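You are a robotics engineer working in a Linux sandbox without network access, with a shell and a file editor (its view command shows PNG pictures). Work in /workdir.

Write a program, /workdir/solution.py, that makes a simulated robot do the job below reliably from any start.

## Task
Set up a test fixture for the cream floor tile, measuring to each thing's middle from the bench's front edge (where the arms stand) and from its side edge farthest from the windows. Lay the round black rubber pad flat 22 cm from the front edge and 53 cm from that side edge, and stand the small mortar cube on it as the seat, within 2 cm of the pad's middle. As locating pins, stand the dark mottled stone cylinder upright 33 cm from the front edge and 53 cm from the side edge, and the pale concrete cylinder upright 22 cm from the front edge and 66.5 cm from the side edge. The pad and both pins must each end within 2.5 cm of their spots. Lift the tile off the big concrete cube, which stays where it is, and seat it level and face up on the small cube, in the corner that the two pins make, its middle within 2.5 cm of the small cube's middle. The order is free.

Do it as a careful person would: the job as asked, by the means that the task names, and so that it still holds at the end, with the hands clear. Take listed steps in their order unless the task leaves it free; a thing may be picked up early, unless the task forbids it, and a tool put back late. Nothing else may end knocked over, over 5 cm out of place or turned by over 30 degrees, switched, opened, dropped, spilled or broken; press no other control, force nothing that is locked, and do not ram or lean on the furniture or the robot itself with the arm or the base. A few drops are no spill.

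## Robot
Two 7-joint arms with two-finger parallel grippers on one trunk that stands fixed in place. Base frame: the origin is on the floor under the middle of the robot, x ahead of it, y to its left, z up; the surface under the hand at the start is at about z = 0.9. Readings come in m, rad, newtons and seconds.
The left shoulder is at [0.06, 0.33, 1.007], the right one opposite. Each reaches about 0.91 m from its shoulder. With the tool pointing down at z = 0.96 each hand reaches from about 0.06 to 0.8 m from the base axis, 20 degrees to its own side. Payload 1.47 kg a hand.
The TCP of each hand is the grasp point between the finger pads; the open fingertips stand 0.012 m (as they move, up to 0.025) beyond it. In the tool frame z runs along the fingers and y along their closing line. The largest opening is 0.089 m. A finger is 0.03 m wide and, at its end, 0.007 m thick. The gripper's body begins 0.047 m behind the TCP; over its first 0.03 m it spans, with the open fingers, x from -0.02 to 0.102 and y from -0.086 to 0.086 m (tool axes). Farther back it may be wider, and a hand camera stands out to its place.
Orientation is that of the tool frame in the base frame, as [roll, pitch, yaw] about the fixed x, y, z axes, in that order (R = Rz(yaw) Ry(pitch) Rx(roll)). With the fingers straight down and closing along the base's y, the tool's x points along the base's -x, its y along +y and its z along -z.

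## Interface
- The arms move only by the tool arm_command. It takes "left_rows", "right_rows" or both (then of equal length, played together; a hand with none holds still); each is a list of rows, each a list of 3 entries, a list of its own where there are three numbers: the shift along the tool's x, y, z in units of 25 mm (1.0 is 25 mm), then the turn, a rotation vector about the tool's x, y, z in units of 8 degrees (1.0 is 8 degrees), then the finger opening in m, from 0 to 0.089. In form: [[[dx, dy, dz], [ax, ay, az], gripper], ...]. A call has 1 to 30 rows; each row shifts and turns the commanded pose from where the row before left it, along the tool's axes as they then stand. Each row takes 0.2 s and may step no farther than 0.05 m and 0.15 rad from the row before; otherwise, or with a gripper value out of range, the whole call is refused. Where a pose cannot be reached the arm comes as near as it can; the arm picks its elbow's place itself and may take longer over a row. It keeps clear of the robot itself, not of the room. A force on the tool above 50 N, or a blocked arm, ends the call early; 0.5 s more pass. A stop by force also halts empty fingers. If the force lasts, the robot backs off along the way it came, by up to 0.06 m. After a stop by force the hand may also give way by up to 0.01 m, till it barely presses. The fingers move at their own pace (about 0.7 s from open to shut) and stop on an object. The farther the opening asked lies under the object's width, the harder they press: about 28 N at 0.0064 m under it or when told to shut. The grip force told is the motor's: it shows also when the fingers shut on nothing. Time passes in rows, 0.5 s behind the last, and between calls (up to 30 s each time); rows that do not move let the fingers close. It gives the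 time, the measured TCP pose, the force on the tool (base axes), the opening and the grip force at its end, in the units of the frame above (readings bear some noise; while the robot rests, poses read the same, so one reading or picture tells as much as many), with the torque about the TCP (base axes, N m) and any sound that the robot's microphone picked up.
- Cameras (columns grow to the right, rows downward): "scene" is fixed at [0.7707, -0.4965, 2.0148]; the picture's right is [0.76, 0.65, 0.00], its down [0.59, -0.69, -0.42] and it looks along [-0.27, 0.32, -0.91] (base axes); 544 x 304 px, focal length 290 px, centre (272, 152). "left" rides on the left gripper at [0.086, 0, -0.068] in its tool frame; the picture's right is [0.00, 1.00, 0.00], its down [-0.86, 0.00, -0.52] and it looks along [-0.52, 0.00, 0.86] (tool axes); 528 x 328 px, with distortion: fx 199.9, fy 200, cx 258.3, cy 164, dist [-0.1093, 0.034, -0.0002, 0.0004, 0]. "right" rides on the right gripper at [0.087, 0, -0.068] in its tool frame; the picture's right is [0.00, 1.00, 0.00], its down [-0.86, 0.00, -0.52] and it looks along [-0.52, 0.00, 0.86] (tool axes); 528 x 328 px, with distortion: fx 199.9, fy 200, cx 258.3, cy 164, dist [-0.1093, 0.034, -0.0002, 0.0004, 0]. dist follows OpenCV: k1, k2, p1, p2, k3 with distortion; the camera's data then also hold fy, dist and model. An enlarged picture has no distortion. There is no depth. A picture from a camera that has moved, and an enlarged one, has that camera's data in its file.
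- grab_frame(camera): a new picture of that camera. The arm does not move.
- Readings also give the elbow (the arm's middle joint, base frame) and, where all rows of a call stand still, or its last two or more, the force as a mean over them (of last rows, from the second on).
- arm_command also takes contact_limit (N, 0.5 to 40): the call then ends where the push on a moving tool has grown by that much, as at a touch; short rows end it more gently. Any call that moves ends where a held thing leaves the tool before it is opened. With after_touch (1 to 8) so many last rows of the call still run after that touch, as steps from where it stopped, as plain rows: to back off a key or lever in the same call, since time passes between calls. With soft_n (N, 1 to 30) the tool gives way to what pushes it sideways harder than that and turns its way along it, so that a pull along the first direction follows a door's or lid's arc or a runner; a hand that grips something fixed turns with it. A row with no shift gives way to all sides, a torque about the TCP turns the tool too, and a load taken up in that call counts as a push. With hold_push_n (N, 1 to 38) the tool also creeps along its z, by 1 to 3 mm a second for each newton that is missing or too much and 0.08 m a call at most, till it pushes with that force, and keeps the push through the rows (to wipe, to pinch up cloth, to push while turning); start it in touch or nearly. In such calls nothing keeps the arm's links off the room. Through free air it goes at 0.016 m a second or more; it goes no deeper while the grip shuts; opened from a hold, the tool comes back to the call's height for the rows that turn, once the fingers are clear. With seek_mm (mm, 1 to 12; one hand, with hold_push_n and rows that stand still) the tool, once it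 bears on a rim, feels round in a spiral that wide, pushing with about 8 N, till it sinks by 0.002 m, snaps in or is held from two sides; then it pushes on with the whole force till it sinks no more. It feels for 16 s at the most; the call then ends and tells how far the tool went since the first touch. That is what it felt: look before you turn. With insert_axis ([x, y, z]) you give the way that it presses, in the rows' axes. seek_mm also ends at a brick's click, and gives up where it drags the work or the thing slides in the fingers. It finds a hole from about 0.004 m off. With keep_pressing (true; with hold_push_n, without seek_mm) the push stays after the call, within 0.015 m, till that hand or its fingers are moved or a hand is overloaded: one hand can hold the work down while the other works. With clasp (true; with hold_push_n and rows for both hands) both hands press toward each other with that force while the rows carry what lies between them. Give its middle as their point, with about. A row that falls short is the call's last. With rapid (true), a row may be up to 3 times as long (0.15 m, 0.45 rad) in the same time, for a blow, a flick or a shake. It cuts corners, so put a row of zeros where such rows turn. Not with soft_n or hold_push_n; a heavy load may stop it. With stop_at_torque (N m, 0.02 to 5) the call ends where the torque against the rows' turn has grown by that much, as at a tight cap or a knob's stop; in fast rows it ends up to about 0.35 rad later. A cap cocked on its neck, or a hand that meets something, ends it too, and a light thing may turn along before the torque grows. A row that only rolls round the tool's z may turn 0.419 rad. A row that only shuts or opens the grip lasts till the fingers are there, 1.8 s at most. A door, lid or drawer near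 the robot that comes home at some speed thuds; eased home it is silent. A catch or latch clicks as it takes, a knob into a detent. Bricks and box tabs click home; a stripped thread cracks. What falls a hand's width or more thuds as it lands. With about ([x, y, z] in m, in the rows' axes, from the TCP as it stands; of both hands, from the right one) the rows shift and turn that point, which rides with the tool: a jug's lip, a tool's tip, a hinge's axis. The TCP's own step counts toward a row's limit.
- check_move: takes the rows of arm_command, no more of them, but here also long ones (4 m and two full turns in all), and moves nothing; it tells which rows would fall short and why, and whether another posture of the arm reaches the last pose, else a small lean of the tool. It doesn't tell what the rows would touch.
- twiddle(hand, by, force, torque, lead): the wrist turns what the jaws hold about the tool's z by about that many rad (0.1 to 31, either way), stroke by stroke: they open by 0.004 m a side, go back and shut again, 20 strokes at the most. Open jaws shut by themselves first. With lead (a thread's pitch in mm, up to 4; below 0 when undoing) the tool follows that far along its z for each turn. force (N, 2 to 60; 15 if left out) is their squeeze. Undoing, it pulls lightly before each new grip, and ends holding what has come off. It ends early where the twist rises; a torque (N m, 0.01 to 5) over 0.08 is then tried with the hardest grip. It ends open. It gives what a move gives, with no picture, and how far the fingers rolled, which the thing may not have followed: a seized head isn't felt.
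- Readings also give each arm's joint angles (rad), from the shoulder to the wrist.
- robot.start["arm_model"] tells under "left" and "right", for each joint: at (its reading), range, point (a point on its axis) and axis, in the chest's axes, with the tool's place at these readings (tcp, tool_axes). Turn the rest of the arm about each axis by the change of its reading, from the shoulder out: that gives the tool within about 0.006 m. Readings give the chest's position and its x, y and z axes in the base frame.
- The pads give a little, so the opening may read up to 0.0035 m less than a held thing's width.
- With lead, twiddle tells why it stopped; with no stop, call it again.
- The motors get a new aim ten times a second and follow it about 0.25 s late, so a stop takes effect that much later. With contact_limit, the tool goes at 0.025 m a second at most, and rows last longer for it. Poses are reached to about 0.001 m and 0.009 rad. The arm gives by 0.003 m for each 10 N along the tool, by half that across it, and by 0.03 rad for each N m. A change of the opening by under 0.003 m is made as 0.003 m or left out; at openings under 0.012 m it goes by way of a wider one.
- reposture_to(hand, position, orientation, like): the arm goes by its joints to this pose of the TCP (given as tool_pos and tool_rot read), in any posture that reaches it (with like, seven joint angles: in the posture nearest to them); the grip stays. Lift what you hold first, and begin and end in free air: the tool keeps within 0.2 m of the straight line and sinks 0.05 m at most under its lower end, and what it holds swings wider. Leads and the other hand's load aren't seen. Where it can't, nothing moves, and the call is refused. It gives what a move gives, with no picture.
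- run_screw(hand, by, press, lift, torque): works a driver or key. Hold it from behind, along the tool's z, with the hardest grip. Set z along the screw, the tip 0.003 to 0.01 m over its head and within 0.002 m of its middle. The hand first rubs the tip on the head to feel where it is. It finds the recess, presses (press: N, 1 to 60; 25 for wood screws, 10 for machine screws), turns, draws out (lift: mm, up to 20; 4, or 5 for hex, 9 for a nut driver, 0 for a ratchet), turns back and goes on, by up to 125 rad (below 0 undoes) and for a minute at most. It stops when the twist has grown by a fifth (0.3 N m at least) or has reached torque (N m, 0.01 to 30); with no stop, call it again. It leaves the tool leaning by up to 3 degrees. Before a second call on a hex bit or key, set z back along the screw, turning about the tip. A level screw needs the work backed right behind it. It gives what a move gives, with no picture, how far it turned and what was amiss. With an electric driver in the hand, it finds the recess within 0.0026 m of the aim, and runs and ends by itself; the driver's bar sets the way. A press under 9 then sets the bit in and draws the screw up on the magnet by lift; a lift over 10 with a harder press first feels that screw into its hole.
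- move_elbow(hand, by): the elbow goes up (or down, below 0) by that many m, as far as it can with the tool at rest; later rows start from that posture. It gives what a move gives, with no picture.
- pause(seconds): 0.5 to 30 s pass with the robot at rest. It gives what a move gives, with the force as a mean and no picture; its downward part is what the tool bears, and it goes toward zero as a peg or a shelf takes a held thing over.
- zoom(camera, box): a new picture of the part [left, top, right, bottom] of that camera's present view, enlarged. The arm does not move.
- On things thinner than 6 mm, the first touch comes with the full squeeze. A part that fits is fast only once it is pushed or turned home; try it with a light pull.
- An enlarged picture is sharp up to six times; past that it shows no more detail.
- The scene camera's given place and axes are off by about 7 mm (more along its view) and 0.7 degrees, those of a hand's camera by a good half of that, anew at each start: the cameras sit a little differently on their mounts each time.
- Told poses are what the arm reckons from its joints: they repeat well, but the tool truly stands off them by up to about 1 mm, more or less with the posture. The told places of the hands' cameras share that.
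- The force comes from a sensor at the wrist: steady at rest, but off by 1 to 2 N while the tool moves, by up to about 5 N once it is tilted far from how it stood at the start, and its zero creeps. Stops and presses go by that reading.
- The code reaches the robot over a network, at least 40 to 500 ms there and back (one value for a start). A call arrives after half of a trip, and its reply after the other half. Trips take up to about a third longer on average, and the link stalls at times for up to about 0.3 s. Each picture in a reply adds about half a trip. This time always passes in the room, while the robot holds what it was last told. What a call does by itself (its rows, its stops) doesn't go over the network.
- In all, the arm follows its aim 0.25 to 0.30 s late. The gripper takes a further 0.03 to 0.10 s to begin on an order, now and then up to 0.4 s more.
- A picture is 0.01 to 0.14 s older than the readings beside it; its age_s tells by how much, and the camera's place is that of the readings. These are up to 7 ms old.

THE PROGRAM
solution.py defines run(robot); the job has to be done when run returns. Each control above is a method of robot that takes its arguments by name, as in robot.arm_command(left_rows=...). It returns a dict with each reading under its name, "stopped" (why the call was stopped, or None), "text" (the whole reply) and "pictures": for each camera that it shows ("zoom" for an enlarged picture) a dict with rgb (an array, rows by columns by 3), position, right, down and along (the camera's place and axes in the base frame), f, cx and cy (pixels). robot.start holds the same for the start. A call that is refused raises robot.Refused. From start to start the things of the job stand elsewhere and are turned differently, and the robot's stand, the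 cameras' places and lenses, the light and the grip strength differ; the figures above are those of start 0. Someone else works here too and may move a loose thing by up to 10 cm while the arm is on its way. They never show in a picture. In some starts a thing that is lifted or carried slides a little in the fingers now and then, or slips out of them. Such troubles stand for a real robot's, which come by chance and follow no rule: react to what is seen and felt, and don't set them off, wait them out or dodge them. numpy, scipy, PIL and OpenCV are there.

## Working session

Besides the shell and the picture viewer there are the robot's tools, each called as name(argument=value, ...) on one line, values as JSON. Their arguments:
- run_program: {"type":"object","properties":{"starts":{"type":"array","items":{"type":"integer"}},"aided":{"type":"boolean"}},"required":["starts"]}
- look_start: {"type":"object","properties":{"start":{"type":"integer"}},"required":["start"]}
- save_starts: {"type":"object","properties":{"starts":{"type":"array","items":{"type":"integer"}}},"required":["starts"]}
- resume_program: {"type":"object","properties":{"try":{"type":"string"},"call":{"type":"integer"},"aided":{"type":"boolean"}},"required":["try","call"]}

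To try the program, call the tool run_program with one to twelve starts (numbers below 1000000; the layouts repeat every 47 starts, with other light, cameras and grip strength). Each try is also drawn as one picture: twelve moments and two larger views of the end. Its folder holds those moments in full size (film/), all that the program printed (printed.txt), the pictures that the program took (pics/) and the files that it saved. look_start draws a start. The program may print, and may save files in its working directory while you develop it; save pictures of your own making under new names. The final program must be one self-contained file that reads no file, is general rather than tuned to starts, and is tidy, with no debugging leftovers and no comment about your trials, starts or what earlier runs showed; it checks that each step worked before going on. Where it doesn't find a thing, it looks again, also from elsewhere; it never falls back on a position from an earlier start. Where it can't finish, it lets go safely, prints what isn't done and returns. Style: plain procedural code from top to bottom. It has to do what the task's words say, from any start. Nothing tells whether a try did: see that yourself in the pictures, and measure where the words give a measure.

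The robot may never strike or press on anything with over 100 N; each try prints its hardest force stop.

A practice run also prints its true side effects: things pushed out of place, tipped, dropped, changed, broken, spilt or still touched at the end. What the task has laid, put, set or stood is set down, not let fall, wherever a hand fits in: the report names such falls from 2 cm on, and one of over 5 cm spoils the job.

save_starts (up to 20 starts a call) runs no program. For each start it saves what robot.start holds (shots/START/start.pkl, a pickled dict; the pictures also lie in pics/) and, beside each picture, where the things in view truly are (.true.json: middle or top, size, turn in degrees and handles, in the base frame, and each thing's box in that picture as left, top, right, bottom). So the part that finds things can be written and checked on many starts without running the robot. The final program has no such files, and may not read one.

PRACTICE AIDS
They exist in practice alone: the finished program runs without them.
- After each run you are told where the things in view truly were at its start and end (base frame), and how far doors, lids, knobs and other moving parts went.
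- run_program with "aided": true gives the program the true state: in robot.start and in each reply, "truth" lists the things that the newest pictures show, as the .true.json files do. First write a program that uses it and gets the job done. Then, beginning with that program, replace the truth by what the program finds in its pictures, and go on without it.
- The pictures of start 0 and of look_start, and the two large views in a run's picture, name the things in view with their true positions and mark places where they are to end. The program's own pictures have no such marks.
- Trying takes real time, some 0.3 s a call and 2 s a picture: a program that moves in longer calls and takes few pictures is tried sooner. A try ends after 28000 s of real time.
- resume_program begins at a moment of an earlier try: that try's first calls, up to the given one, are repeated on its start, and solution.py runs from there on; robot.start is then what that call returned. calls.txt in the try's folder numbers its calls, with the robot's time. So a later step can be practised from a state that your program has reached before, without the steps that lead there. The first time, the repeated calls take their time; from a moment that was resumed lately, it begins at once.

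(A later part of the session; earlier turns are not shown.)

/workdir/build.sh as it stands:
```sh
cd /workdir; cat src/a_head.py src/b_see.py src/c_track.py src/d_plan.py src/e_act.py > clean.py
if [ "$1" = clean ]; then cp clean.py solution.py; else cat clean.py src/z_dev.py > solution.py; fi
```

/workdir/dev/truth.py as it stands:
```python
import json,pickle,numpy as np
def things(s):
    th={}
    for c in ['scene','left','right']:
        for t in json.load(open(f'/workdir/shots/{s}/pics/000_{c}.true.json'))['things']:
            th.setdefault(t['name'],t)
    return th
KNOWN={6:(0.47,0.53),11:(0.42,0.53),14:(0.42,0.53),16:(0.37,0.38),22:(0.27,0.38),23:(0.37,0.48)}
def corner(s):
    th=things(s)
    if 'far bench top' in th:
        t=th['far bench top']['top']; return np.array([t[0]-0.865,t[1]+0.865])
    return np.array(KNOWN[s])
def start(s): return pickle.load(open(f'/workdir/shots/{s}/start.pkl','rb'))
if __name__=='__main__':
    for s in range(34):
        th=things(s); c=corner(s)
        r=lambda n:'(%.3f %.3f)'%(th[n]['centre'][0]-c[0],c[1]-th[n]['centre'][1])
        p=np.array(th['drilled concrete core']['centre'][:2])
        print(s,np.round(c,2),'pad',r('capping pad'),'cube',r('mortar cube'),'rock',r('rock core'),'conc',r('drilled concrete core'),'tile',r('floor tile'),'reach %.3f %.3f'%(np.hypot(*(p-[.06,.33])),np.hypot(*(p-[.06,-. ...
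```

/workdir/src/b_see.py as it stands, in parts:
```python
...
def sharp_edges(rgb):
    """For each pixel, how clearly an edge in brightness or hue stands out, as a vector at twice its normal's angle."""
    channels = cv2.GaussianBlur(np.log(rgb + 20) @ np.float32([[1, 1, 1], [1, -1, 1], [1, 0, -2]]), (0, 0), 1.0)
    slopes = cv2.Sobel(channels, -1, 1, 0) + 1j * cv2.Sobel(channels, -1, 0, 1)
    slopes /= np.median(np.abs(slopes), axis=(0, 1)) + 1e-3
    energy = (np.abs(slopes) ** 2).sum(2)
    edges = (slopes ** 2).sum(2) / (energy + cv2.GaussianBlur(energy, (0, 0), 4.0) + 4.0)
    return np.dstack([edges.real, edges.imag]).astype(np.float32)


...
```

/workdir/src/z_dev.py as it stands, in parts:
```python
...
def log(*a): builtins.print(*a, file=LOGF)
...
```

```bash
cd /workdir; cat src/c_track.py src/d_plan.py
```

```text
# ---------------------------------------------------------------- keeping track of the things

def observe(view, name, reach=0.13, plainly=False):
    """Tells whether the thing is seen near its last place. Notes its pose from a sharp, steep view, or if it has moved."""
    pose = locate(view, name, things[name][0], reach, plainly)
    if pose is not None:
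        line = pose[0] - view["position"]
        distance = np.linalg.norm(line)
        if distance < 0.0016 * view["f"] and line[2] < -0.6 * distance or not has_stayed(name, pose[0]):
            things[name] = pose
    return pose is not None


def look(robot, hand, target=None):
    """Brings the things near the hand's camera up to date. Tells whether the target was seen."""
    view = take_view(robot, hand)
    near = [name for name in COLOURS if name not in held and np.linalg.norm(things[name][0] - view["position"]) < 0.4]
    return target in [name for name in near if observe(view, name, plainly=name != target)]


def glance(robot):
    """Notes what the scene camera plainly shows to have moved."""
    view = take_view(robot, "scene")
    for name in set(COLOURS) - set(held):
        observe(view, name, plainly=True)


def others_moved(earlier, target):
    return not all(has_stayed(name, earlier[name][0]) for name in things if name != target)


def overlook(robot, hand, point):
    """The hand camera's view of a point from well above."""
    yaw, distance = yaw_of(point - shoulder(hand)), apart(point, shoulder(hand))
    span = np.clip(distance - 0.03, 0.35, 0.6)
    position = shoulder(hand) * [1, 1, 0] + turn(yaw) @ [span, 0, BENCH_Z + 0.29]
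    travel(robot, hand, (position, downward(yaw, 0.45 + distance - span)))
    view = take_view(robot, hand)
    return view if hand in corrections else calibrate_hand(view, hand)


def nearer_hand(point):
    return HANDS[int(apart(point, shoulder("right")) < apart(point, shoulder("left")))]


def find(robot, name, overview):
    """Searches the overview's likely places, enlarged, and then with the hands' cameras. Tells whether the first was enough."""
    middle = on_bench(0.3, 0.55)
    guesses = [things[name][0]] if name in things else []
    guesses += [pose[0] for _, _, pose in candidates(overview, name, middle, 0.65)[:3]]
    for point in guesses:
        pose = locate(take_close_up(robot, point), name, point, 0.13, plainly=True)
        if pose is not None:
            things[name] = pose
            return True
    places = np.array([on_bench(from_front, from_side) for from_front in (0.15, 0.45) for from_side in (0.25, 0.55, 0.85)])
    for point in [*guesses[:1], *places[np.argsort(apart(places, (guesses or [middle])[0]))]]:
        pose = locate(overlook(robot, nearer_hand(point), point), name, point, 0.3)
        if pose is not None:
            things[name] = pose
            park(robot, nearer_hand(point))
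            return False
    raise Trouble("the %s is not to be seen" % name)


def look_over(robot):
    """With the hands out of the way, checks that each thing is where it was last seen, unless the tile covers it."""
    for hand in HANDS:
        park(robot, hand)
    overview = take_view(robot, "scene")
    for name in COLOURS:
        if name not in ("pad", "cube") or not rests_on("tile", "cube"):
            pose = locate(overview, name, things[name][0], 0.03)
            if pose is None or not has_stayed(name, pose[0]):
                find(robot, name, overview)


def survey(robot):
    """Measures the bench, finds the things and calibrates the three cameras."""
    things.clear()
    corrections.pop("scene", None)
    for hand in HANDS:
        park(robot, hand)
    for point in ((0.45, 0.33, BENCH_Z), (0.6, 0.55, BENCH_Z), (0.45, 0.1, BENCH_Z)):
        if measure_bench(overlook(robot, "left", np.array(point))):
            break
    else:
        raise Trouble("the bench's edges are not to be seen")
    views = [overlook(robot, "left", on_bench(0.2, 0.22))]
    measure_bench(views[0])

    park(robot, "left")
    overview, in_overview = take_view(robot, "scene"), {}
    for name in COLOURS:
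        in_overview[name] = find(robot, name, overview)
        things.setdefault("block", raised(things["tile"], -HALF["tile"][2] - HALF["block"][2]))
    views.append(overlook(robot, "right", things["tile"][0]))

    pairs = []
    for name in COLOURS:
        distances = [np.linalg.norm(things[name][0] - view["position"]) for view in views]
        pose = locate(views[np.argmin(distances)], name, things[name][0], 0.05)
        if pose is not None:
            if in_overview[name]:
                pairs.append((things[name][0], pose[0], 0.02 * min(distances) ** 2))
            things[name] = pose
    if pairs:
        calibrate("scene", overview, *stacked(pairs))
    things["block"] = raised(things["tile"], -HALF["tile"][2] - HALF["block"][2])


# ---------------------------------------------------------------- planning
# A plan is a hand and its way: a list of poses that begins at the thing. Where there is no way, the plan is None.

def grip_poses(name, centres, yaws, lean):
    """The hand's poses on the cube or on an upright pin. A hand that leans far takes a pin higher up."""
    far = np.clip((lean - 0.75) / 0.25, 0, 1)
    offset = [0, 0, 0.009] if name == "cube" else [-0.008 * far, 0, 0.027 + 0.013 * far]
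    return centres + turn(yaws) @ offset, downward(yaws, lean)


def ignored_with(name):
    """What does not hinder a hand that moves this thing."""
    return (name, "pad") if name == "cube" else (name,)


def grip_costs(hand, name, centre, yaws, lean, opening):
    """How awkward the grip is at each yaw; infinite where it is out of reach or the hand would touch something."""
    grips = grip_poses(name, centre, yaws, lean)
    stages = [raised(grips, LIFT)] + [backed(grips, distance) for distance in (0, 0.03, 0.06, 0.09, 0.12)]
    reach = np.min([spare_reach(hand, poses) for poses in stages], axis=0)
    twist = spare_twist(hand, centre, yaws, lean)
    costs = np.where((reach > 0.001) & (twist > 0), 0.1 * (2 - twist) + 20 * np.maximum(0.025 - reach, 0), np.inf)
    if np.isfinite(costs).any():
        gaps = np.min([hand_gaps(hand, poses, opening, ignored_with(name)) for poses in stages], axis=0)
        costs += np.where(gaps > 0.003, 40 * np.maximum(0.025 - gaps, 0), np.inf)
    return costs


def shortest_way(hand, name, goal, lean, takes, puts, skip):
    """The best low way over a lattice of places and yaws. The ends are rows of x, y, yaw and cost."""
    start = things[name][0]
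    places = (start + goal) / 2 + grid(apart(start, goal) / 2 + 0.16, 0.015)
    nodes = np.array([(x, y, yaw) for x, y, _ in places[standing_gaps(name, places, skip) > 0.004] for yaw in YAWS])
    nodes = np.vstack([takes[:, :3], puts[:, :3], nodes.reshape(-1, 3)])
    is_end = np.arange(len(nodes)) < len(takes) + len(puts)
    centres = np.c_[nodes[:, :2], np.full(len(nodes), max(start[2], goal[2]) + LIFT)]
    positions, rotations = grip_poses(name, centres, nodes[:, 2], lean)

    reach = spare_reach(hand, (positions, rotations))
    usable = np.flatnonzero(is_end | (reach > 0.002) & (spare_twist(hand, centres, nodes[:, 2], lean) > 0))
    gaps = np.zeros(len(nodes))
    gaps[usable] = np.minimum(hand_gaps(hand, (positions[usable], rotations[usable]), RELEASE, ignored_with(name)),
                              standing_gaps(name, centres[usable], skip))
    usable = np.flatnonzero(is_end | (gaps > 0.004))
    effort = 1 + 20 * np.maximum(1 - gaps / 0.035, 0) ** 2 + 100 * np.maximum(0.015 - reach, 0)

    scaled = nodes * [1, 1, 0.06]
    first, second = usable[cKDTree(scaled[usable]).query_pairs(0.027, output_type="ndarray")].T
    lengths = (np.linalg.norm(scaled[first] - scaled[second], axis=1) + 1e-6) * (effort[first] + effort[second]) / 2
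    costs, previous = dijkstra(csr_matrix((lengths, (first, second)), shape=(len(nodes),) * 2), directed=False,
                               indices=np.arange(len(takes)), return_predecessors=True)
    costs = takes[:, 3:] + costs[:, len(takes):len(takes) + len(puts)] + puts[:, 3]
    if np.isinf(costs.min()):
        return None
    take, put = np.unravel_index(costs.argmin(), costs.shape)
    chain = [len(takes) + put]
    while chain[0] != take:
        chain.insert(0, previous[take, chain[0]])
    return [grip_poses(name, start, takes[take, 2], lean)] + [(positions[i], rotations[i]) for i in chain]


def plan_carry(name, goal):
    """The plan for taking the cube or a pin from above, with the least lean that reaches both places."""
    start, rotation = things[name]
    skip = ("pad",) if name == "cube" and max(start[2], goal[2]) > BENCH_Z + HALF["cube"][2] + 0.005 else ()
    if standing_gaps(name, goal[None], skip)[0] < 0.002:
        return None
    take_yaws = wrap(yaw_of(rotation[:, 0]) + np.arange(4) * np.pi / 2) if name == "cube" else YAWS
    take_yaws = take_yaws[np.abs(take_yaws) <= YAWS.max()]
    choices = []
    for hand in HANDS:
        for lean in np.radians([0, 10, 20, 30, 35, 40, 45, 50, 55, 60, 65]):
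            ends = []
            for centre, yaws, opening in ((start, take_yaws, OPEN), (goal, YAWS, RELEASE)):
                costs = grip_costs(hand, name, centre, yaws, lean, opening)
                ends.append(np.c_[np.tile(centre[:2], (len(yaws), 1)), yaws, costs][np.isfinite(costs)])
            if len(ends[0]) and len(ends[1]):
                stretch = apart(start, shoulder(hand)) + apart(goal, shoulder(hand))
                choices.append((ends[0][:, 3].min() + ends[1][:, 3].min() + lean + stretch / 2, hand, lean, ends))
    for _, hand, lean, ends in sorted(choices, key=lambda choice: choice[0])[:6]:
        way = shortest_way(hand, name, goal, lean, *ends, skip)
        if way:
            return hand, way
    return None


def plan_straight_push(start, end):
    """The cost and the plan for pushing the pad with the flanks of two parted fingers."""
    skip = ("pad", "cube") if rests_on("cube", "pad") else ("pad",)
    places = np.linspace(start, end, int(apart(start, end) / 0.01) + 2)
    pad_gaps = standing_gaps("pad", places, skip)
    best = np.inf, None
    if pad_gaps.min() < min(pad_gaps[0], 0.004):
        return best
    direction = yaw_of(end - start)
    ahead = turn(direction)[:, 0]
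    for flank, lean in ((1, 0.0), (-1, 0.0), (-1, 0.3), (-1, 0.6)):
        yaw = direction if flank > 0 else wrap(direction + np.pi)
        rotation = downward(yaw, lean)
        behind = np.sqrt(HALF["pad"][0] ** 2 - (FORK / 2) ** 2) + 0.009 * np.tan(lean) - 0.0015
        offset = (0.004 - HALF["pad"][2]) * UP - behind * ahead - rotation @ [0.015 * flank, 0, fingertip(FORK)]
        way = [(start + offset - 0.012 * ahead, rotation), (end + offset, rotation)]
        path = stacked([backed(way[0], 0.04), backed(way[0], 0.08), way[0], *[(place + offset, rotation) for place in places]])
        for hand in HANDS:
            reach, twist = spare_reach(hand, path).min(), spare_twist(hand, path[0], yaw, lean).min()
            if reach < 0.004 or twist < 0 or abs(yaw) > YAWS.max():
                continue
            gap = hand_gaps(hand, path, FORK, skip).min()
            if "cube" in skip:
                gap = min(gap, hand_gaps(hand, stacked([(things["pad"][0] + offset, rotation)]), FORK, set(things) - {"cube"})[0])
            cost = (0.15 + apart(start, end) + lean - 0.02 * flank + 0.03 * (2 - twist) + 5 * max(0.025 - reach, 0)
                    + 20 * max(0.016 - gap, 0) + 20 * max(0.016 - pad_gaps[1:].min(), 0))
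            if gap > 0.004 and cost < best[0]:
                best = cost, (hand, way)
    return best


def plan_push(goal):
    """The plan for pushing the pad straight to the goal, or for the first of two pushes."""
    start = things["pad"][0]
    best_cost, best_plan = plan_straight_push(start, goal)
    for via in (start + goal) / 2 + grid(apart(start, goal) / 2 + 0.08, 0.025):
        if 0.3 + apart(start, via) + apart(via, goal) < best_cost and min(apart(start, via), apart(via, goal)) > 0.02:
            cost, plan = plan_straight_push(start, via)
            cost += plan_straight_push(via, goal)[0] if plan else 0
            if cost < best_cost:
                best_cost, best_plan = cost, plan
    return best_plan


def tile_heading():
    """The direction of the tile's short sides, away from the robot."""
    return bench["heading"] + wrap(yaw_of(things["tile"][1][:, 1]) - bench["heading"], np.pi)


def edge_grip(centre, heading):
    """The left hand's pose on the tile's left edge: level, aimed at its middle, the wrist and camera toward the robot."""
    along = turn(heading + 0.22) @ [0, -1, 0]
    return centre - 0.084 * along, np.column_stack([np.cross(-UP, along), -UP, along])


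def plan_tile(goal):
    """The plan for the tile: up, across, down a little short of the goal, and then level on to just above it."""
    take, put = edge_grip(things["tile"][0], tile_heading()), edge_grip(goal, bench["heading"])
    aside = put[0] - 0.012 * turn(bench["heading"])[:, 0], put[1]
    top = max(take[0][2], put[0][2]) + 0.025
    way = [take, raised(take, top - take[0][2]), raised(aside, top - put[0][2]), raised(aside, 0.012), raised(put, 0.012)]
    path = stacked(in_between([raised(backed(take, 0.1), 0.17), backed(take, 0.07), *way, put, backed(put, 0.07)], 0.015))
    gaps = [hand_gaps("left", path, SLOT, ("tile", "block", "cube", "pad")).min() - 0.002]
    for name in set(PINS) & set(things):
        gaps += [distance_to("tile", np.r_[things[name][0][:2], goal[2]], (middle, turn(bench["heading"] + np.pi / 2)))
                 - HALF[name][0] for middle in (goal, goal + aside[0] - put[0])]
    return ("left", way) if min(gaps) > 0.002 and spare_reach("left", path).min() > 0 else None


def plan_move(name, goal):
    if name == "pad":
        return plan_push(goal)
    return plan_tile(goal) if name == "tile" else plan_carry(name, goal)


def plan_if(other, pose, name, goal):
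    """The plan for the thing if the other one had that pose, or with None if it were gone."""
    before = things[other]
    things[other] = pose or (before[0] + 9.0, before[1])
    plan = plan_move(name, goal)
    things[other] = before
    return plan


def waiting_places(name):
    """Places where the thing could wait, the handiest first: near, and clear of the others and of the tile's way."""
    places = np.array([on_bench(from_front, from_side, HALF[name][2])
                       for from_front in np.arange(0.06, 0.52, 0.04) for from_side in np.arange(0.12, 1.0, 0.05)])
    busy = np.vstack([np.linspace(things["block"][0], on_bench(0.2, 0.25), 14), [on_bench(*spot) for spot in SPOTS.values()]])
    stretch = np.minimum(*[apart(places, shoulder(hand)) for hand in HANDS])
    gaps, way = standing_gaps(name, places), apart(places, things[name][0])
    costs = (way + 3 * np.maximum(stretch - 0.7, 0) + 10 * np.maximum(0.08 - gaps, 0)
             + 10 * np.maximum(0.15 - apart(places[:, None], busy).min(1), 0))
    return [places[i] for i in np.argsort(costs) if gaps[i] > 0.02 and stretch[i] < 0.88 and way[i] > 0.04]


def plan_room(name, goal):
    """Which thing to stand where, so that there is a plan for this one. It may be the thing itself."""
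    movable = [other for other in ("concrete pin", "cube", "stone pin") if other == name or not rests_on(other, "pad")]
    hindering = [other for other in movable if other != name and plan_if(other, None, name, goal)]
    for other in [name] * (name in movable) + hindering:
        for place in waiting_places(other)[:20]:
            if plan_if(other, (place, things[other][1]), name, goal) and plan_carry(other, place):
                return other, place
    raise Trouble("there is no free way for the " + name)
```

```bash
cd /workdir; cat src/e_act.py src/z_dev.py; cat dev/brief.sh; cat /tmp/t5.py
```

```text
# ---------------------------------------------------------------- handling

def approach(robot, name, goal, opening, last_look):
    """Brings a hand to the thing in stages, looking at each. Gives the plan, or None if the scene has to be gone over anew."""
    for _ in range(4):
        plan, planned = plan_move(name, goal), dict(things)
        if plan is None:
            return None
        hand, way = plan
        travel(robot, hand, backed(way[0], 0.12), opening)
        for distance in (0.12, 0.06, 0.0):
            touched = distance < 0.12 and move(robot, hand, [backed(way[0], distance)], opening, step=0.005, contact_limit=5)
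            seen = distance < last_look or look(robot, hand, name)
            swing = wrap(yaw_of(things[name][1][:, 0]) - yaw_of(planned[name][1][:, 0]), np.pi / 2) * (name == "cube")
            steady = apart(things[name][0], planned[name][0]) < 0.005 and abs(swing) < 0.1
            if touched or not seen or not steady or others_moved(planned, name):
                break
        else:
            return plan
        if distance < 0.12:
            move(robot, hand, [backed(way[0], 0.12)], opening, step=0.02)
            hidden, seen = not seen, look(robot, hand, name)
            if hidden and seen and has_stayed(name, planned[name][0]):
                last_look = distance + 0.01
        if not seen or others_moved(planned, name):
            return None
    return None


def take_hold(name, hand):
    position, axes = tool(hand)
    held[name] = hand, (things[name][0] - position) @ axes, axes.T @ things[name][1]


def grip_and_lift(robot, hand, name, lifted):
    """Gives the force that the empty hand reads and the thing's weight, which is 0 if it has not come along."""
    unloaded = downward_force(robot, hand)
    set_fingers(robot, hand, 0.0)
    if abs(now[hand + "_opening"] - 2 * HALF[name].min()) > 0.005:
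        return unloaded, 0.0
    take_hold(name, hand)
    move(robot, hand, [lifted], 0.0, step=0.006)
    weight = downward_force(robot, hand) - unloaded
    return unloaded, weight if weight > 1.5 else 0.0


def lower(robot, name):
    """Lowers the held thing straight down until it touches. Tells whether it did."""
    hand = held[name][0]
    height = things[name][0][2] - resting(name, things[name][0])[2]
    return bool(move(robot, hand, [raised(tool(hand), -height - 0.007)], 0.0, step=0.002, contact_limit=4))


def release(robot, hand, name):
    """Opens the fingers and draws them off the thing."""
    if held.pop(name, None):
        things[name] = resting(name, things[name][0]), turn(yaw_of(things[name][1][:, 0]))
    if name == "tile":
        set_fingers(robot, hand, SLOT)
        free = raised(tool(hand), things["tile"][0][2] + 0.003 - tool(hand)[0][2])
        move(robot, hand, [free, backed(free, 0.07)], SLOT, step=0.008)
    else:
        set_fingers(robot, hand, RELEASE)
        move(robot, hand, [raised(backed(tool(hand), 0.09), 0.03)], RELEASE, step=0.015)


def carry(robot, hand, name, way, weight):
    """Follows the way in short stretches. Ends where the weight is gone, or goes back to a free place if things change."""
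    planned, borne = dict(things), downward_force(robot, hand)
    stretches = [way[first:first + 3] for first in range(0, len(way), 3)]
    for count, stretch in enumerate(stretches):
        touched = move(robot, hand, stretch, 0.0, step=0.005, contact_limit=5)
        before, borne = borne, downward_force(robot, hand)
        if before - borne > weight / 2:
            print("The %s has slipped." % name)
            return
        if (len(stretches) - count) % 2:
            look(robot, hand)
        else:
            glance(robot)
        if touched or others_moved(planned, name):
            for pose in way[3 * count::-1]:
                move(robot, hand, [pose], 0.0, step=0.005, contact_limit=5)
                if standing_gaps(name, things[name][0][None])[0] > 0.01:
                    break
            return


def move_upright(robot, name, goal):
    """Takes a pin or the cube from above and stands it with its middle at the goal."""
    plan = approach(robot, name, goal, OPEN, last_look=0.0)
    if plan is None:
        return
    hand, way = plan
    _, weight = grip_and_lift(robot, hand, name, way[1])
    if weight:
        carry(robot, hand, name, way[1:], weight)
    if name in held:
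        lower(robot, name)
    release(robot, hand, name)
    look(robot, hand, name)


def push_pad(robot, goal):
    """The pad is wider than the jaws open, so it is slid along the bench."""
    plan = approach(robot, "pad", goal, FORK, last_look=0.06)
    if plan is None:
        return
    hand, (start, end) = plan
    planned, ahead = dict(things), (end[0] - start[0]) / apart(end[0], start[0])
    riders = ["pad", "cube"] if rests_on("cube", "pad") else ["pad"]
    for position in np.linspace(start[0], end[0], int(apart(start[0], end[0]) / 0.08) + 2)[1:]:
        touched = move(robot, hand, [(position, end[1])], FORK, step=0.005, contact_limit=16)
        for name in riders:
            planned[name] = things[name] = planned[name][0] + (apart(tool(hand)[0], start[0]) - 0.012) * ahead, planned[name][1]
        start = tool(hand)[0] - 0.012 * ahead, start[1]
        glance(robot)
        if touched or others_moved(planned, None):
            break
    clear = tool(hand)[0] - 0.006 * ahead, end[1]
    move(robot, hand, [clear, backed(clear, 0.12)], FORK, step=0.015)
    look(robot, hand, "pad")


def approach_tile(robot, goal):
    """Slides the left hand's fingers round the tile's edge. Gives the plan, or None if the scene has to be gone over anew."""
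    plan, planned = plan_tile(goal), dict(things)
    if plan is None:
        return None
    for hand in HANDS:
        park(robot, hand)
    ready = backed(plan[1][0], 0.07)
    above = raised(backed(ready, 0.03), 0.17)
    if not any(reposture(robot, "left", backed(above, distance), LEVEL_POSTURE) for distance in (0, 0.1, 0.2, 0.3)):
        raise Trouble("the left arm finds no way to the tile")
    glance(robot)
    if others_moved(planned, None) or move(robot, "left", [above, ready], SLOT, step=0.005, contact_limit=8):
        return None
    observe(take_close_up(robot, things["tile"][0]), "tile", plainly=True)
    plan = plan_tile(goal)
    if plan is None or others_moved(planned, None):
        return None
    take = plan[1][0]
    if move(robot, "left", [backed(take, 0.07), take], SLOT, step=0.005, contact_limit=5):
        move(robot, "left", [backed(take, 0.07)], SLOT, step=0.008)
        return None
    return plan


def aimed(robot, goal, put):
    """The pose put, corrected for how one picture shows the tile in the fingers and the stone pin beside it."""
    view = take_close_up(robot, things["tile"][0])
    observe(view, "stone pin", 0.015)
    pose = locate(view, "tile", things["tile"][0], 0.04, plainly=True)
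    if pose is None:
        return put
    things["tile"] = pose
    take_hold("tile", "left")
    swing = turn(bench["heading"] - tile_heading())
    middle = goal_of("tile") if apart(goal, things["cube"][0]) < 0.03 else goal
    position = middle - swing @ (pose[0] - tool("left")[0])
    return np.r_[position[:2], put[0][2]], swing @ put[1]


def carry_tile(robot, goal, way):
    """Tells whether the tile has touched down at the goal, with nothing in its way and its seat still there."""
    planned = dict(things)
    for pose in way:
        touched = move(robot, "left", [aimed(robot, goal, pose) if pose is way[-1] else pose], 0.0, step=0.005, contact_limit=6)
        look(robot, "left")
        if touched or others_moved(planned, "tile"):
            return False
    return lower(robot, "tile")


def move_tile(robot, goal):
    """Takes the tile by its overhanging left edge and lays it level with its middle at the goal, or else puts it back."""
    plan = approach_tile(robot, goal)
    if plan is None:
        return
    _, lifted, *way = plan[1]
    unloaded, weight = grip_and_lift(robot, "left", "tile", lifted)
    if "tile" in held and not (weight and carry_tile(robot, goal, way)):
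        move(robot, "left", [raised(tool("left"), lifted[0][2] - tool("left")[0][2]), lifted], 0.0, step=0.01)
        lower(robot, "tile")
    for _ in range(3):
        if downward_force(robot, "left", 1.0) - unloaded < 2.0:
            break
        move(robot, "left", [raised(tool("left"), -0.002)], 0.0)
    release(robot, "left", "tile")
    edge_on = locate(take_view(robot, "left"), "tile", things["tile"][0], 0.01)
    park(robot, "left")
    if not observe(take_close_up(robot, things["tile"][0]), "tile", plainly=True) and edge_on is None:
        raise Trouble("the tile is not seen to lie level")


def bring(robot, name, goal):
    if name == "pad":
        push_pad(robot, goal)
    elif name == "tile":
        move_tile(robot, goal)
    else:
        move_upright(robot, name, goal)


def let_go(robot):
    """Sets down what a hand still holds."""
    for name, (hand, _, _) in list(held.items()):
        lower(robot, name)
        release(robot, hand, name)


# ---------------------------------------------------------------- the job

def goal_of(name):
    """Where the thing's middle belongs. Tile and pins give way to each other a little, so that they neither touch nor gape."""
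    if name == "cube":
        return resting("cube", things["pad"][0])
    clearance = HALF["stone pin"][0] + PLAY
    if name == "tile":
        seat = bench_distances(things["cube"][0])
        pins = np.array([bench_distances(things["stone pin"][0])[0], SPOTS["concrete pin"][1]])
        return resting("tile", on_bench(*seat + np.clip(pins - clearance - HALF["tile"][1::-1] - seat, -0.013, 0.013)))
    goal = on_bench(*SPOTS[name], HALF[name][2])
    if name in PINS and rests_on("tile", "cube"):
        outward = (goal - on_bench(*SPOTS["pad"], HALF[name][2])) / apart(goal, on_bench(*SPOTS["pad"]))
        goal += outward * np.clip(clearance - distance_to("tile", np.r_[goal[:2], things["tile"][0][2]]), 0, 0.012)
    return goal


def unfinished():
    """The things that are not yet in their places, in the order of work."""
    errors = {name: np.linalg.norm(things[name][0] - goal_of(name)) for name in ORDER}
    errors["tile"] += 0.1 * abs(tile_heading() - bench["heading"])
    settled = ("pad", "cube", "tile") if rests_on("tile", "cube") and errors["tile"] < 0.014 else ()
    return [name for name in ORDER if errors[name] > (0.016 if name in settled else 0.009)]


def work_on(robot, undone):
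    """One go at the first thing that is not in place, after clearing its way if need be."""
    name = undone[0]
    if undone[:2] == ["stone pin", "pad"] and not plan_move(name, goal_of(name)) and plan_move("pad", goal_of("pad")):
        name = "pad"
    goal = goal_of(name)
    if name in ("pad", "cube") and rests_on("tile", "cube"):
        name, goal = "tile", resting("tile", things["block"][0])
    if name == "tile" and not (rests_on("tile", "block") or rests_on("tile", "cube")):
        raise Trouble("the tile lies on neither cube")
    if plan_move(name, goal) is None:
        other, place = plan_room(name, goal)
        bring(robot, other, place)
        if other == name:
            return
    bring(robot, name, goal)


def run(robot):
    for state in (now, bench, things, held, corrections):
        state.clear()
    note(robot.start)
    undone, surveyed, troubles = list(ORDER), False, 0
    for _ in range(30):
        try:
            if not surveyed:
                survey(robot)
                surveyed = True
            look_over(robot)
            undone = unfinished()
            if not undone:
                break
            work_on(robot, undone)
        except (Trouble, robot.Refused) as trouble:
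            print("Trouble:", trouble)
            let_go(robot)
            troubles += 1
            if troubles > 3:
                break
    for hand in HANDS:
        park(robot, hand)
    print("Not in place: " + ", ".join(undone) if undone else "The fixture is set up.")


# ======== DEV HOOKS
import pickle, builtins, time as _time
LOGF = open("log.txt", "w", buffering=1)
def log(*a): builtins.print(*a, file=LOGF)
def print(*a): log("PRINT", *a); builtins.print(*a)
np.set_printoptions(precision=3, suppress=True, linewidth=200)
NAMES = {"capping pad": "pad", "mortar cube": "cube", "rock core": "stone pin", "drilled concrete core": "concrete pin", "floor tile": "tile", "concrete cube": "block"}
LOG, LAST, CALLS = [], {}, [0]
def truth(): return {NAMES[t["name"]]: t for t in now.get("truth", []) if t["name"] in NAMES}
def uv(p): return (bench_distances(p) * 1000).round().astype(int).tolist() if bench else p
def hook(name, after=None, before=None):
    f = globals()[name]
    def g(*a, **k):
        if before: before(*a, **k)
        t = _time.time(); r = f(*a, **k)
        if after: after(r, _time.time() - t, *a, **k)
        return r
    globals()[name] = g
def _note(r, dt, reply):
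    CALLS[0] += 1
    for n, t in truth().items():
        if n in LAST and n not in held and np.linalg.norm(np.array(t["centre"]) - LAST[n]) > 0.004: log("   TRUE-MOVED", n, uv(LAST[n]), uv(np.array(t["centre"])), t["centre"][2], t["yaw"], t["tilt"])
        LAST[n] = np.array(t["centre"])
    odd = [l for l in reply.get("text", "").split("\n") if "sound" in l or "heard" in l]
    if odd: log("   SOUND", odd)
def _state(hand, goal):
    p, r = tool(hand)
    e = "" if goal is None else "err %s %.1f" % ((1000 * (p - goal[0])).round(), np.degrees(Rotation.from_matrix(r @ goal[1].T).magnitude()))
    log("   c%d t%.1f" % (CALLS[0] - 1, now["t"]), hand, uv(p), "z%.0f" % (1000 * (p[2] - 0.9)), e, "F", now[hand + "_wrist_force"], "o", now[hand + "_opening"], now[hand + "_grasp_force"], (now["stopped"] or "")[:100])
def _view(r, dt, picture, camera):
    LOG.append(dict(now, pictures={"zoom" if "zoom" in now["pictures"] else camera: picture}, name=None, bench=dict(bench), known=dict(things), held=dict(held), corrections=dict(corrections)))
    log("  view #%d" % (len(LOG) - 1), camera, "c%d" % (CALLS[0] - 1))
def _cand(r, dt, view, name, near, reach):
    t = truth().get(name)
    if r: log("     see", name, "%.2f/%.2f" % r[0][:2], uv(r[0][2][0]), "" if name not in things else "shift %.0f" % (1000 * apart(r[0][2][0], things[name][0])), "" if not t else "ERR %s" % (1000 * (r[0][2][0] - t["centre"])).round(), "next %.2f" % r[1][0] if len(r) > 1 else "")
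    else: log("     see", name, "none")
def _plan(r, dt, name, goal):
    log(" plan", name, uv(things[name][0]), "->", uv(goal), r and (r[0], "lean %.0f" % np.degrees(np.arccos(-r[1][0][1][2, 2])), "yaw", np.degrees([yaw_of(p[1][:, 1]) + np.pi / 2 for p in (r[1][0], r[1][-1])]).round(), [uv(p[0]) for p in r[1][1::4]]), "%.1fs" % dt)
hook("note", _note)
hook("move", lambda r, dt, robot, hand, poses, *a, **k: _state(hand, poses[-1]))
hook("reposture", lambda r, dt, robot, hand, pose, like: _state(hand, pose) if r else log(" REFUSED", hand, pose[0]))
hook("set_fingers", lambda r, dt, robot, hand, o: _state(hand, None))
hook("downward_force", lambda r, dt, *a: log("      force %.1f" % r))
hook("view_of", _view); hook("candidates", _cand); hook("plan_move", _plan)
hook("work_on", before=lambda robot, name: log("== work_on", name[0], {n: uv(p[0]) for n, p in things.items()}))
hook("plan_room", lambda r, dt, *a: log(" ROOM", r[0], uv(r[1]), "%.0fs" % dt))
hook("find", before=lambda robot, name, v: log(" FIND", name))
hook("measure_bench", lambda r, dt, v: log(" bench", r, bench))
hook("calibrate", lambda r, dt, camera, *a: log(" calibrated", camera, (1000 * corrections[camera]).round(1)))
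hook("grip_and_lift", lambda r, dt, robot, hand, name, *a: log(" WEIGHT", name, "%.1f" % r[1]))
_run = run
def run(robot):
    try:
        _run(robot)
    finally:
        log("END", {n: uv(p[0]) for n, p in things.items()}, bench, "t", now["t"])
        pickle.dump(LOG, open("log.pkl", "wb"))
for r in "$@"; do echo "## $r"; grep "work_on\|TRUE-MOVED [sc]\|TRUE-MOVED tile\|TRUE-MOVED block\|PRINT\|ROOM\|SOUND\|WEIGHT\|^ FIND\|REFUSED" $r/log.txt | sed -n '6,$p' | sed 's/ {.*//' | cut -c1-110 | tr '\n' '|'; echo; done
import sys,glob
sig=float(sys.argv[1]); sys.argv=['x']
exec(open('/workdir/dev/show.py').read().split("if __name__")[0])
import collections
def sharp_edges(rgb):
    channels = np.log(rgb + 20) @ np.float32([[1, 1, 1], [1, -1, 1], [1, 0, -2]])
    channels = np.dstack([cv2.GaussianBlur(channels[...,i], (0, 0), s) for i,s in enumerate((1.0,sig,sig))])
    slopes = cv2.Sobel(channels, -1, 1, 0) + 1j * cv2.Sobel(channels, -1, 0, 1)
    slopes /= np.median(np.abs(slopes), axis=(0, 1)) + 1e-3
    energy = (np.abs(slopes) ** 2).sum(2)
    edges = (slopes ** 2).sum(2) / (energy + cv2.GaussianBlur(energy, (0, 0), 4.0) + 4.0)
    return np.dstack([edges.real, edges.imag]).astype(np.float32)
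out=[]; S=collections.defaultdict(list)
for d in sorted(glob.glob('/workdir/runs/01[12]_*')):
    run=d.split('/')[-1]; L=load(run)
    if run=='012_start11': continue
    for i,e in enumerate(L):
        if not (i==8 or i%7==3 and i>9): continue
        v=setup(e)
        for n in COLOURS:
            if n not in e['true'] or n in held or n not in things: continue
            if e['kind'] in HANDS and np.linalg.norm(things[n][0]-v['position'])>0.4: continue
            c=candidates(v,n,things[n][0],0.04)
            if c and c[0][1]>0.7:
                err=1000*apart(c[0][2][0],e['true'][n][0])
                if i==8 and n=='tile': out.append('%.2f/%d'%(c[0][0],err))
                S[n,'hand' if e['kind'] in HANDS else 'scene'].append((c[0][0],err))
print(sig,' '.join(out))
for k,v in sorted(S.items()):
    v=np.array(v); print('  ',k,len(v),'score',np.percentile(v[:,0],[0,10,50]).round(2),'err',np.percentile(v[:,1],[50,90,100]).round(1))
```

```bash
cd /workdir; python3 - <<'EOF'
p='src/b_see.py'
s=open(p).read()
old='''    channels = cv2.GaussianBlur(np.log(rgb + 20) @ np.float32([[1, 1, 1], [1, -1, 1], [1, 0, -2]]), (0, 0), 1.0)
'''
new='''    channels = np.log(rgb + 20) @ np.float32([[1, 1, 1], [1, -1, 1], [1, 0, -2]])
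    channels = np.dstack([cv2.GaussianBlur(channels[..., i], (0, 0), blur) for i, blur in enumerate((1.0, 2.0, 2.0))])
'''
assert old in s
open(p,'w').write(s.replace(old,new))
EOF
bash build.sh; cat dev/evt.py; time python3 dev/evt.py 2>&1 | tail -40
```

```text
# tile detection on all logged views
import sys
args=sys.argv[1:]; sys.argv=['x']
exec(open('/workdir/dev/show.py').read().split("if __name__")[0])
import truth as T
for s in range(34):
    st=T.start(s); now.clear(); now.update(st); things.clear(); corrections.clear(); bench.update(corner=np.r_[T.corner(s),0.9],heading=0.0)
    v=view_of(st['pictures']['scene'],'scene'); t=np.array(T.things(s)['floor tile']['centre'])
    c=candidates(v,'tile',on_bench(0.3,0.55),0.65)
    print(s,[(round(float(a),2),round(float(b),2),int(1000*apart(p[0],t))) for a,b,p in c[:3]])
0 [(0.58, 1.0, 11), (0.43, 1.0, 20), (0.2, 1.0, 34)]
1 [(0.58, 1.0, 12), (0.3, 1.0, 3), (0.16, 1.0, 30)]
2 [(0.58, 1.0, 9), (0.24, 1.0, 38), (0.21, 1.0, 43)]
3 [(0.49, 1.0, 10), (0.33, 1.0, 24), (0.29, 1.0, 29)]
4 [(0.6, 1.0, 16), (0.38, 1.0, 26), (0.37, 1.0, 22)]
5 [(0.56, 1.0, 2), (0.38, 1.0, 10), (0.19, 1.0, 30)]
6 [(0.48, 1.0, 9), (0.27, 1.0, 13), (0.21, 1.0, 742)]
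7 [(0.57, 1.0, 15), (0.24, 1.0, 76), (0.22, 1.0, 13)]
8 [(0.51, 1.0, 10), (0.27, 1.0, 34), (0.21, 1.0, 695)]
9 [(0.55, 1.0, 12)]
10 [(0.56, 1.0, 1), (0.35, 1.0, 9), (0.23, 1.0, 35)]
11 [(0.37, 1.0, 33), (0.37, 1.0, 7), (0.26, 1.0, 35)]
12 [(0.58, 1.0, 8), (0.2, 1.0, 705)]
13 [(0.57, 1.0, 14)]
14 [(0.46, 1.0, 7), (0.2, 1.0, 358), (0.2, 1.0, 385)]
15 [(0.53, 1.0, 10), (0.41, 1.0, 5), (0.21, 1.0, 36)]
16 [(0.55, 1.0, 6), (0.32, 1.0, 28), (0.27, 1.0, 39)]
17 [(0.59, 1.0, 18), (0.39, 1.0, 22), (0.21, 1.0, 22)]
18 [(0.56, 1.0, 12), (0.36, 1.0, 21), (0.22, 1.0, 50)]
19 [(0.45, 1.0, 9), (0.24, 1.0, 26), (0.18, 1.0, 44)]
20 [(0.5, 1.0, 23), (0.24, 0.54, 768), (0.21, 0.63, 747)]
21 [(0.52, 1.0, 6), (0.23, 1.0, 32), (0.23, 1.0, 36)]
22 [(0.48, 1.0, 12), (0.28, 1.0, 24), (0.23, 0.99, 23)]
23 [(0.45, 1.0, 34), (0.24, 1.0, 56), (0.23, 1.0, 17)]
24 [(0.6, 1.0, 2), (0.44, 1.0, 9), (0.23, 0.72, 56)]
25 [(0.45, 1.0, 1), (0.27, 1.0, 9), (0.21, 1.0, 33)]
26 [(0.51, 1.0, 17), (0.21, 1.0, 5)]
27 [(0.58, 1.0, 1), (0.4, 1.0, 9), (0.14, 1.0, 746)]
28 [(0.48, 1.0, 9), (0.31, 1.0, 39), (0.28, 1.0, 44)]
29 [(0.54, 1.0, 7), (0.43, 1.0, 14), (0.28, 1.0, 27)]
30 [(0.54, 1.0, 25), (0.4, 1.0, 17), (0.18, 0.9, 18)]
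31 [(0.49, 1.0, 8), (0.34, 1.0, 11), (0.2, 1.0, 37)]
32 [(0.59, 1.0, 17), (0.44, 1.0, 24), (0.24, 1.0, 27)]
33 [(0.57, 1.0, 16), (0.38, 1.0, 8), (0.33, 1.0, 32)]
real	1m30.081s
user	2m56.733s
sys	0m1.792s
```

run_program(starts=[11,25,4,5,6,12,13,14], aided=true)

```text
start 11: the program ran to its end; ended at 424 s after 248 calls; force stops 0; side effects: none; picture: runs/013_start11/film.png
truly, at the start (base frame, m): capping pad middle [0.514, 0.315, 0.906], turned 25.0 degrees; mortar cube middle [0.656, 0.25, 0.925], turned -90.0 degrees; rock core middle [0.457, 0.18, 0.95], turned -118.0 degrees; drilled concrete core middle [0.801, -0.097, 0.95], turned 146.0 degrees; floor tile middle [0.576, -0.34, 1.007], turned -90.0 degrees; concrete cube middle [0.576, -0.34, 0.95], turned -90.0 degrees
truly, at the end (base frame, m): capping pad middle [0.645, 0.002, 0.906], turned 27.0 degrees; mortar cube middle [0.646, 0.003, 0.938], turned -120.0 degrees; rock core middle [0.755, 0.003, 0.95], turned -116.0 degrees; drilled concrete core middle [0.647, -0.136, 0.95], turned -169.0 degrees; floor tile middle [0.646, 0.001, 0.97], turned -89.0 degrees
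truly, parts that move: far bench front first drawer slides from 0 (shut) to 380 (open) mm: 0 at the start, 0 to 0 on the way, 0 at the end; far bench front second drawer slides from 0 (shut) to 380 (open) mm: 0 at the start, 0 to 0 on the way, 0 at the end
The fixture is set up.

start 25: the program ran to its end; ended at 337 s after 202 calls; force stops 0; side effects: none; picture: runs/013_start25/film.png
truly, at the start (base frame, m): capping pad middle [0.568, 0.285, 0.906], turned -109.0 degrees; far bench top top [1.335, -0.335, 0.9], turned -90.0 degrees; mortar cube middle [0.698, 0.25, 0.925], turned -90.0 degrees; rock core middle [0.548, -0.035, 0.95], turned -163.0 degrees; drilled concrete core middle [0.879, -0.34, 0.95], turned 79.0 degrees; floor tile middle [0.618, -0.34, 1.007], turned -90.0 degrees; concrete cube middle [0.618, -0.34, 0.95], turned -90.0 degrees
truly, at the end (base frame, m): capping pad middle [0.695, -0.001, 0.906], turned -100.0 degrees; mortar cube middle [0.695, 0.001, 0.938], turned -120.0 degrees; rock core middle [0.802, -0.001, 0.95], turned -164.0 degrees; drilled concrete core middle [0.696, -0.137, 0.95], turned 170.0 degrees; floor tile middle [0.695, -0.003, 0.97], turned -88.0 degrees
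truly, parts that move: far bench front first drawer slides from 0 (shut) to 380 (open) mm: 0 at the start, 0 to 0 on the way, 0 at the end; far bench front second drawer slides from 0 (shut) to 380 (open) mm: 0 at the start, 0 to 0 on the way, 0 at the end
The fixture is set up.

start 4: the program ran to its end; ended at 412 s after 194 calls; force stops 0; side effects: none; picture: runs/013_start4/film.png
truly, at the start (base frame, m): capping pad middle [0.395, 0.301, 0.906], turned 11.0 degrees; far bench top top [1.185, -0.335, 0.9], turned -90.0 degrees; mortar cube middle [0.606, 0.237, 0.925], turned 109.0 degrees; rock core middle [0.345, 0.03, 0.95], turned 18.0 degrees; drilled concrete core middle [0.896, -0.308, 0.95], turned -145.0 degrees; floor tile middle [0.518, -0.34, 1.007], turned -90.0 degrees; concrete cube middle [0.518, -0.34, 0.95], turned -90.0 degrees; far bench front first drawer middle [0.51, 0.215, 0.769], slid to 0.0 (shut 0.0, open 0.38)
truly, at the end (base frame, m): capping pad middle [0.548, 0.001, 0.906], turned 23.0 degrees; far bench top top [1.185, -0.335, 0.9], turned -90.0 degrees; mortar cube middle [0.546, 0.004, 0.938], turned 45.0 degrees; rock core middle [0.655, 0.003, 0.95], turned 33.0 degrees; drilled concrete core middle [0.547, -0.135, 0.95], turned -55.0 degrees; floor tile middle [0.547, -0.002, 0.97], turned -89.0 degrees
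truly, parts that move: far bench front first drawer slides from 0 (shut) to 380 (open) mm: 0 at the start, 0 to 0 on the way, 0 at the end; far bench front second drawer slides from 0 (shut) to 380 (open) mm: 0 at the start, 0 to 0 on the way, 0 at the end
The fixture is set up.

start 5: the program ran to its end; ended at 311 s after 177 calls; force stops 0; side effects: none; picture: runs/013_start5/film.png
truly, at the start (base frame, m): capping pad middle [0.485, 0.293, 0.906], turned 57.0 degrees; far bench top top [1.285, -0.335, 0.9], turned -90.0 degrees; mortar cube middle [0.632, 0.267, 0.925], turned -144.0 degrees; rock core middle [0.558, 0.13, 0.95], turned 170.0 degrees; drilled concrete core middle [0.761, -0.271, 0.95], turned -28.0 degrees; floor tile middle [0.6, -0.321, 1.007], turned -90.0 degrees; concrete cube middle [0.6, -0.321, 0.95], turned -90.0 degrees
truly, at the end (base frame, m): capping pad middle [0.645, 0.002, 0.906], turned 62.0 degrees; far bench top top [1.285, -0.335, 0.9], turned -90.0 degrees; mortar cube middle [0.647, 0.003, 0.938], turned -120.0 degrees; rock core middle [0.756, 0.003, 0.95], turned 170.0 degrees; drilled concrete core middle [0.647, -0.133, 0.95], turned 62.0 degrees; floor tile middle [0.648, -0.001, 0.97], turned -89.0 degrees
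truly, parts that move: far bench front first drawer slides from 0 (shut) to 380 (open) mm: 0 at the start, 0 to 0 on the way, 0 at the end; far bench front second drawer slides from 0 (shut) to 380 (open) mm: 0 at the start, 0 to 0 on the way, 0 at the end
The fixture is set up.

start 6: the program ran to its end; ended at 381 s after 203 calls; force stops 0; side effects: none; picture: runs/013_start6/film.png
truly, at the start (base frame, m): capping pad middle [0.57, 0.303, 0.906], turned 170.0 degrees; mortar cube middle [0.765, 0.247, 0.925], turned -3.0 degrees; rock core middle [0.541, 0.133, 0.95], turned -11.0 degrees; drilled concrete core middle [0.85, -0.329, 0.95], turned -10.0 degrees; floor tile middle [0.671, -0.34, 1.007], turned -90.0 degrees; concrete cube middle [0.671, -0.34, 0.95], turned -90.0 degrees
truly, at the end (base frame, m): capping pad middle [0.693, -0.001, 0.906], turned 169.0 degrees; mortar cube middle [0.693, -0.001, 0.938], turned -30.0 degrees; rock core middle [0.803, 0.0, 0.95], turned -7.0 degrees; drilled concrete core middle [0.693, -0.136, 0.95], turned 82.0 degrees; floor tile middle [0.696, -0.004, 0.97], turned -89.0 degrees
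truly, parts that move: far bench front first drawer slides from 0 (shut) to 380 (open) mm: 0 at the start, 0 to 0 on the way, 0 at the end; far bench front second drawer slides from 0 (shut) to 380 (open) mm: 0 at the start, 0 to 0 on the way, 0 at the end
The stone pin has slipped.
The fixture is set up.

start 12: the program ran to its end; ended at 337 s after 199 calls; force stops 0; side effects: none; picture: runs/013_start12/film.png
truly, at the start (base frame, m): capping pad middle [0.47, 0.25, 0.906], turned -90.0 degrees; far bench top top [1.235, -0.385, 0.9], turned -90.0 degrees; mortar cube middle [0.582, 0.195, 0.925], turned 65.0 degrees; rock core middle [0.406, 0.136, 0.95], turned 12.0 degrees; drilled concrete core middle [0.906, -0.39, 0.95], turned -24.0 degrees; floor tile middle [0.55, -0.39, 1.007], turned -90.0 degrees; concrete cube middle [0.55, -0.39, 0.95], turned -90.0 degrees; far bench front first drawer middle [0.56, 0.165, 0.769], slid to 0.0 (shut 0.0, open 0.38)
truly, at the end (base frame, m): capping pad middle [0.592, -0.053, 0.906], turned -93.0 degrees; far bench top top [1.235, -0.385, 0.9], turned -90.0 degrees; mortar cube middle [0.593, -0.052, 0.938], turned 60.0 degrees; rock core middle [0.703, -0.052, 0.95], turned 11.0 degrees; drilled concrete core middle [0.594, -0.187, 0.95], turned 51.0 degrees; floor tile middle [0.594, -0.054, 0.97], turned -90.0 degrees
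truly, parts that move: far bench front first drawer slides from 0 (shut) to 380 (open) mm: 0 at the start, 0 to 0 on the way, 0 at the end; far bench front second drawer slides from 0 (shut) to 380 (open) mm: 0 at the start, 0 to 0 on the way, 0 at the end
The fixture is set up.

start 13: the program ran to its end; ended at 498 s after 234 calls; force stops 0; side effects: none; picture: runs/013_start13/film.png
truly, at the start (base frame, m): capping pad middle [0.487, 0.309, 0.906], turned -112.0 degrees; far bench top top [1.285, -0.335, 0.9], turned -90.0 degrees; mortar cube middle [0.647, 0.265, 0.925], turned -159.0 degrees; rock core middle [0.608, 0.148, 0.95], turned 128.0 degrees; drilled concrete core middle [0.936, -0.242, 0.95], turned 176.0 degrees; floor tile middle [0.61, -0.34, 1.007], turned -90.0 degrees; concrete cube middle [0.61, -0.34, 0.95], turned -90.0 degrees
truly, at the end (base frame, m): capping pad middle [0.643, -0.001, 0.906], turned -108.0 degrees; far bench top top [1.285, -0.335, 0.9], turned -90.0 degrees; mortar cube middle [0.644, -0.003, 0.938], turned 150.0 degrees; rock core middle [0.752, 0.001, 0.95], turned 114.0 degrees; drilled concrete core middle [0.642, -0.138, 0.95], turned -64.0 degrees; floor tile middle [0.644, -0.004, 0.97], turned -90.0 degrees
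truly, parts that move: far bench front first drawer slides from 0 (shut) to 380 (open) mm: 0 at the start, 0 to 0 on the way, 0 at the end; far bench front second drawer slides from 0 (shut) to 380 (open) mm: 0 at the start, 0 to 0 on the way, 0 at the end
The concrete pin has slipped.
The concrete pin has slipped.
The fixture is set up.

start 14: the program ran to its end; ended at 352 s after 185 calls; force stops 0; side effects: none; picture: runs/013_start14/film.png
truly, at the start (base frame, m): capping pad middle [0.533, 0.292, 0.906], turned 29.0 degrees; mortar cube middle [0.662, 0.27, 0.925], turned -144.0 degrees; rock core middle [0.458, 0.004, 0.95], turned -178.0 degrees; drilled concrete core middle [0.688, -0.286, 0.95], turned -78.0 degrees; floor tile middle [0.571, -0.34, 1.007], turned -90.0 degrees; concrete cube middle [0.571, -0.34, 0.95], turned -90.0 degrees
truly, at the end (base frame, m): capping pad middle [0.643, 0.0, 0.906], turned 32.0 degrees; mortar cube middle [0.644, 0.001, 0.938], turned -120.0 degrees; rock core middle [0.753, 0.002, 0.95], turned -175.0 degrees; drilled concrete core middle [0.643, -0.134, 0.95], turned 12.0 degrees; floor tile middle [0.645, -0.002, 0.97], turned -90.0 degrees
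truly, parts that move: far bench front first drawer slides from 0 (shut) to 380 (open) mm: 0 at the start, 0 to 0 on the way, 0 at the end; far bench front second drawer slides from 0 (shut) to 380 (open) mm: 0 at the start, 0 to 0 on the way, 0 at the end
The fixture is set up.
```

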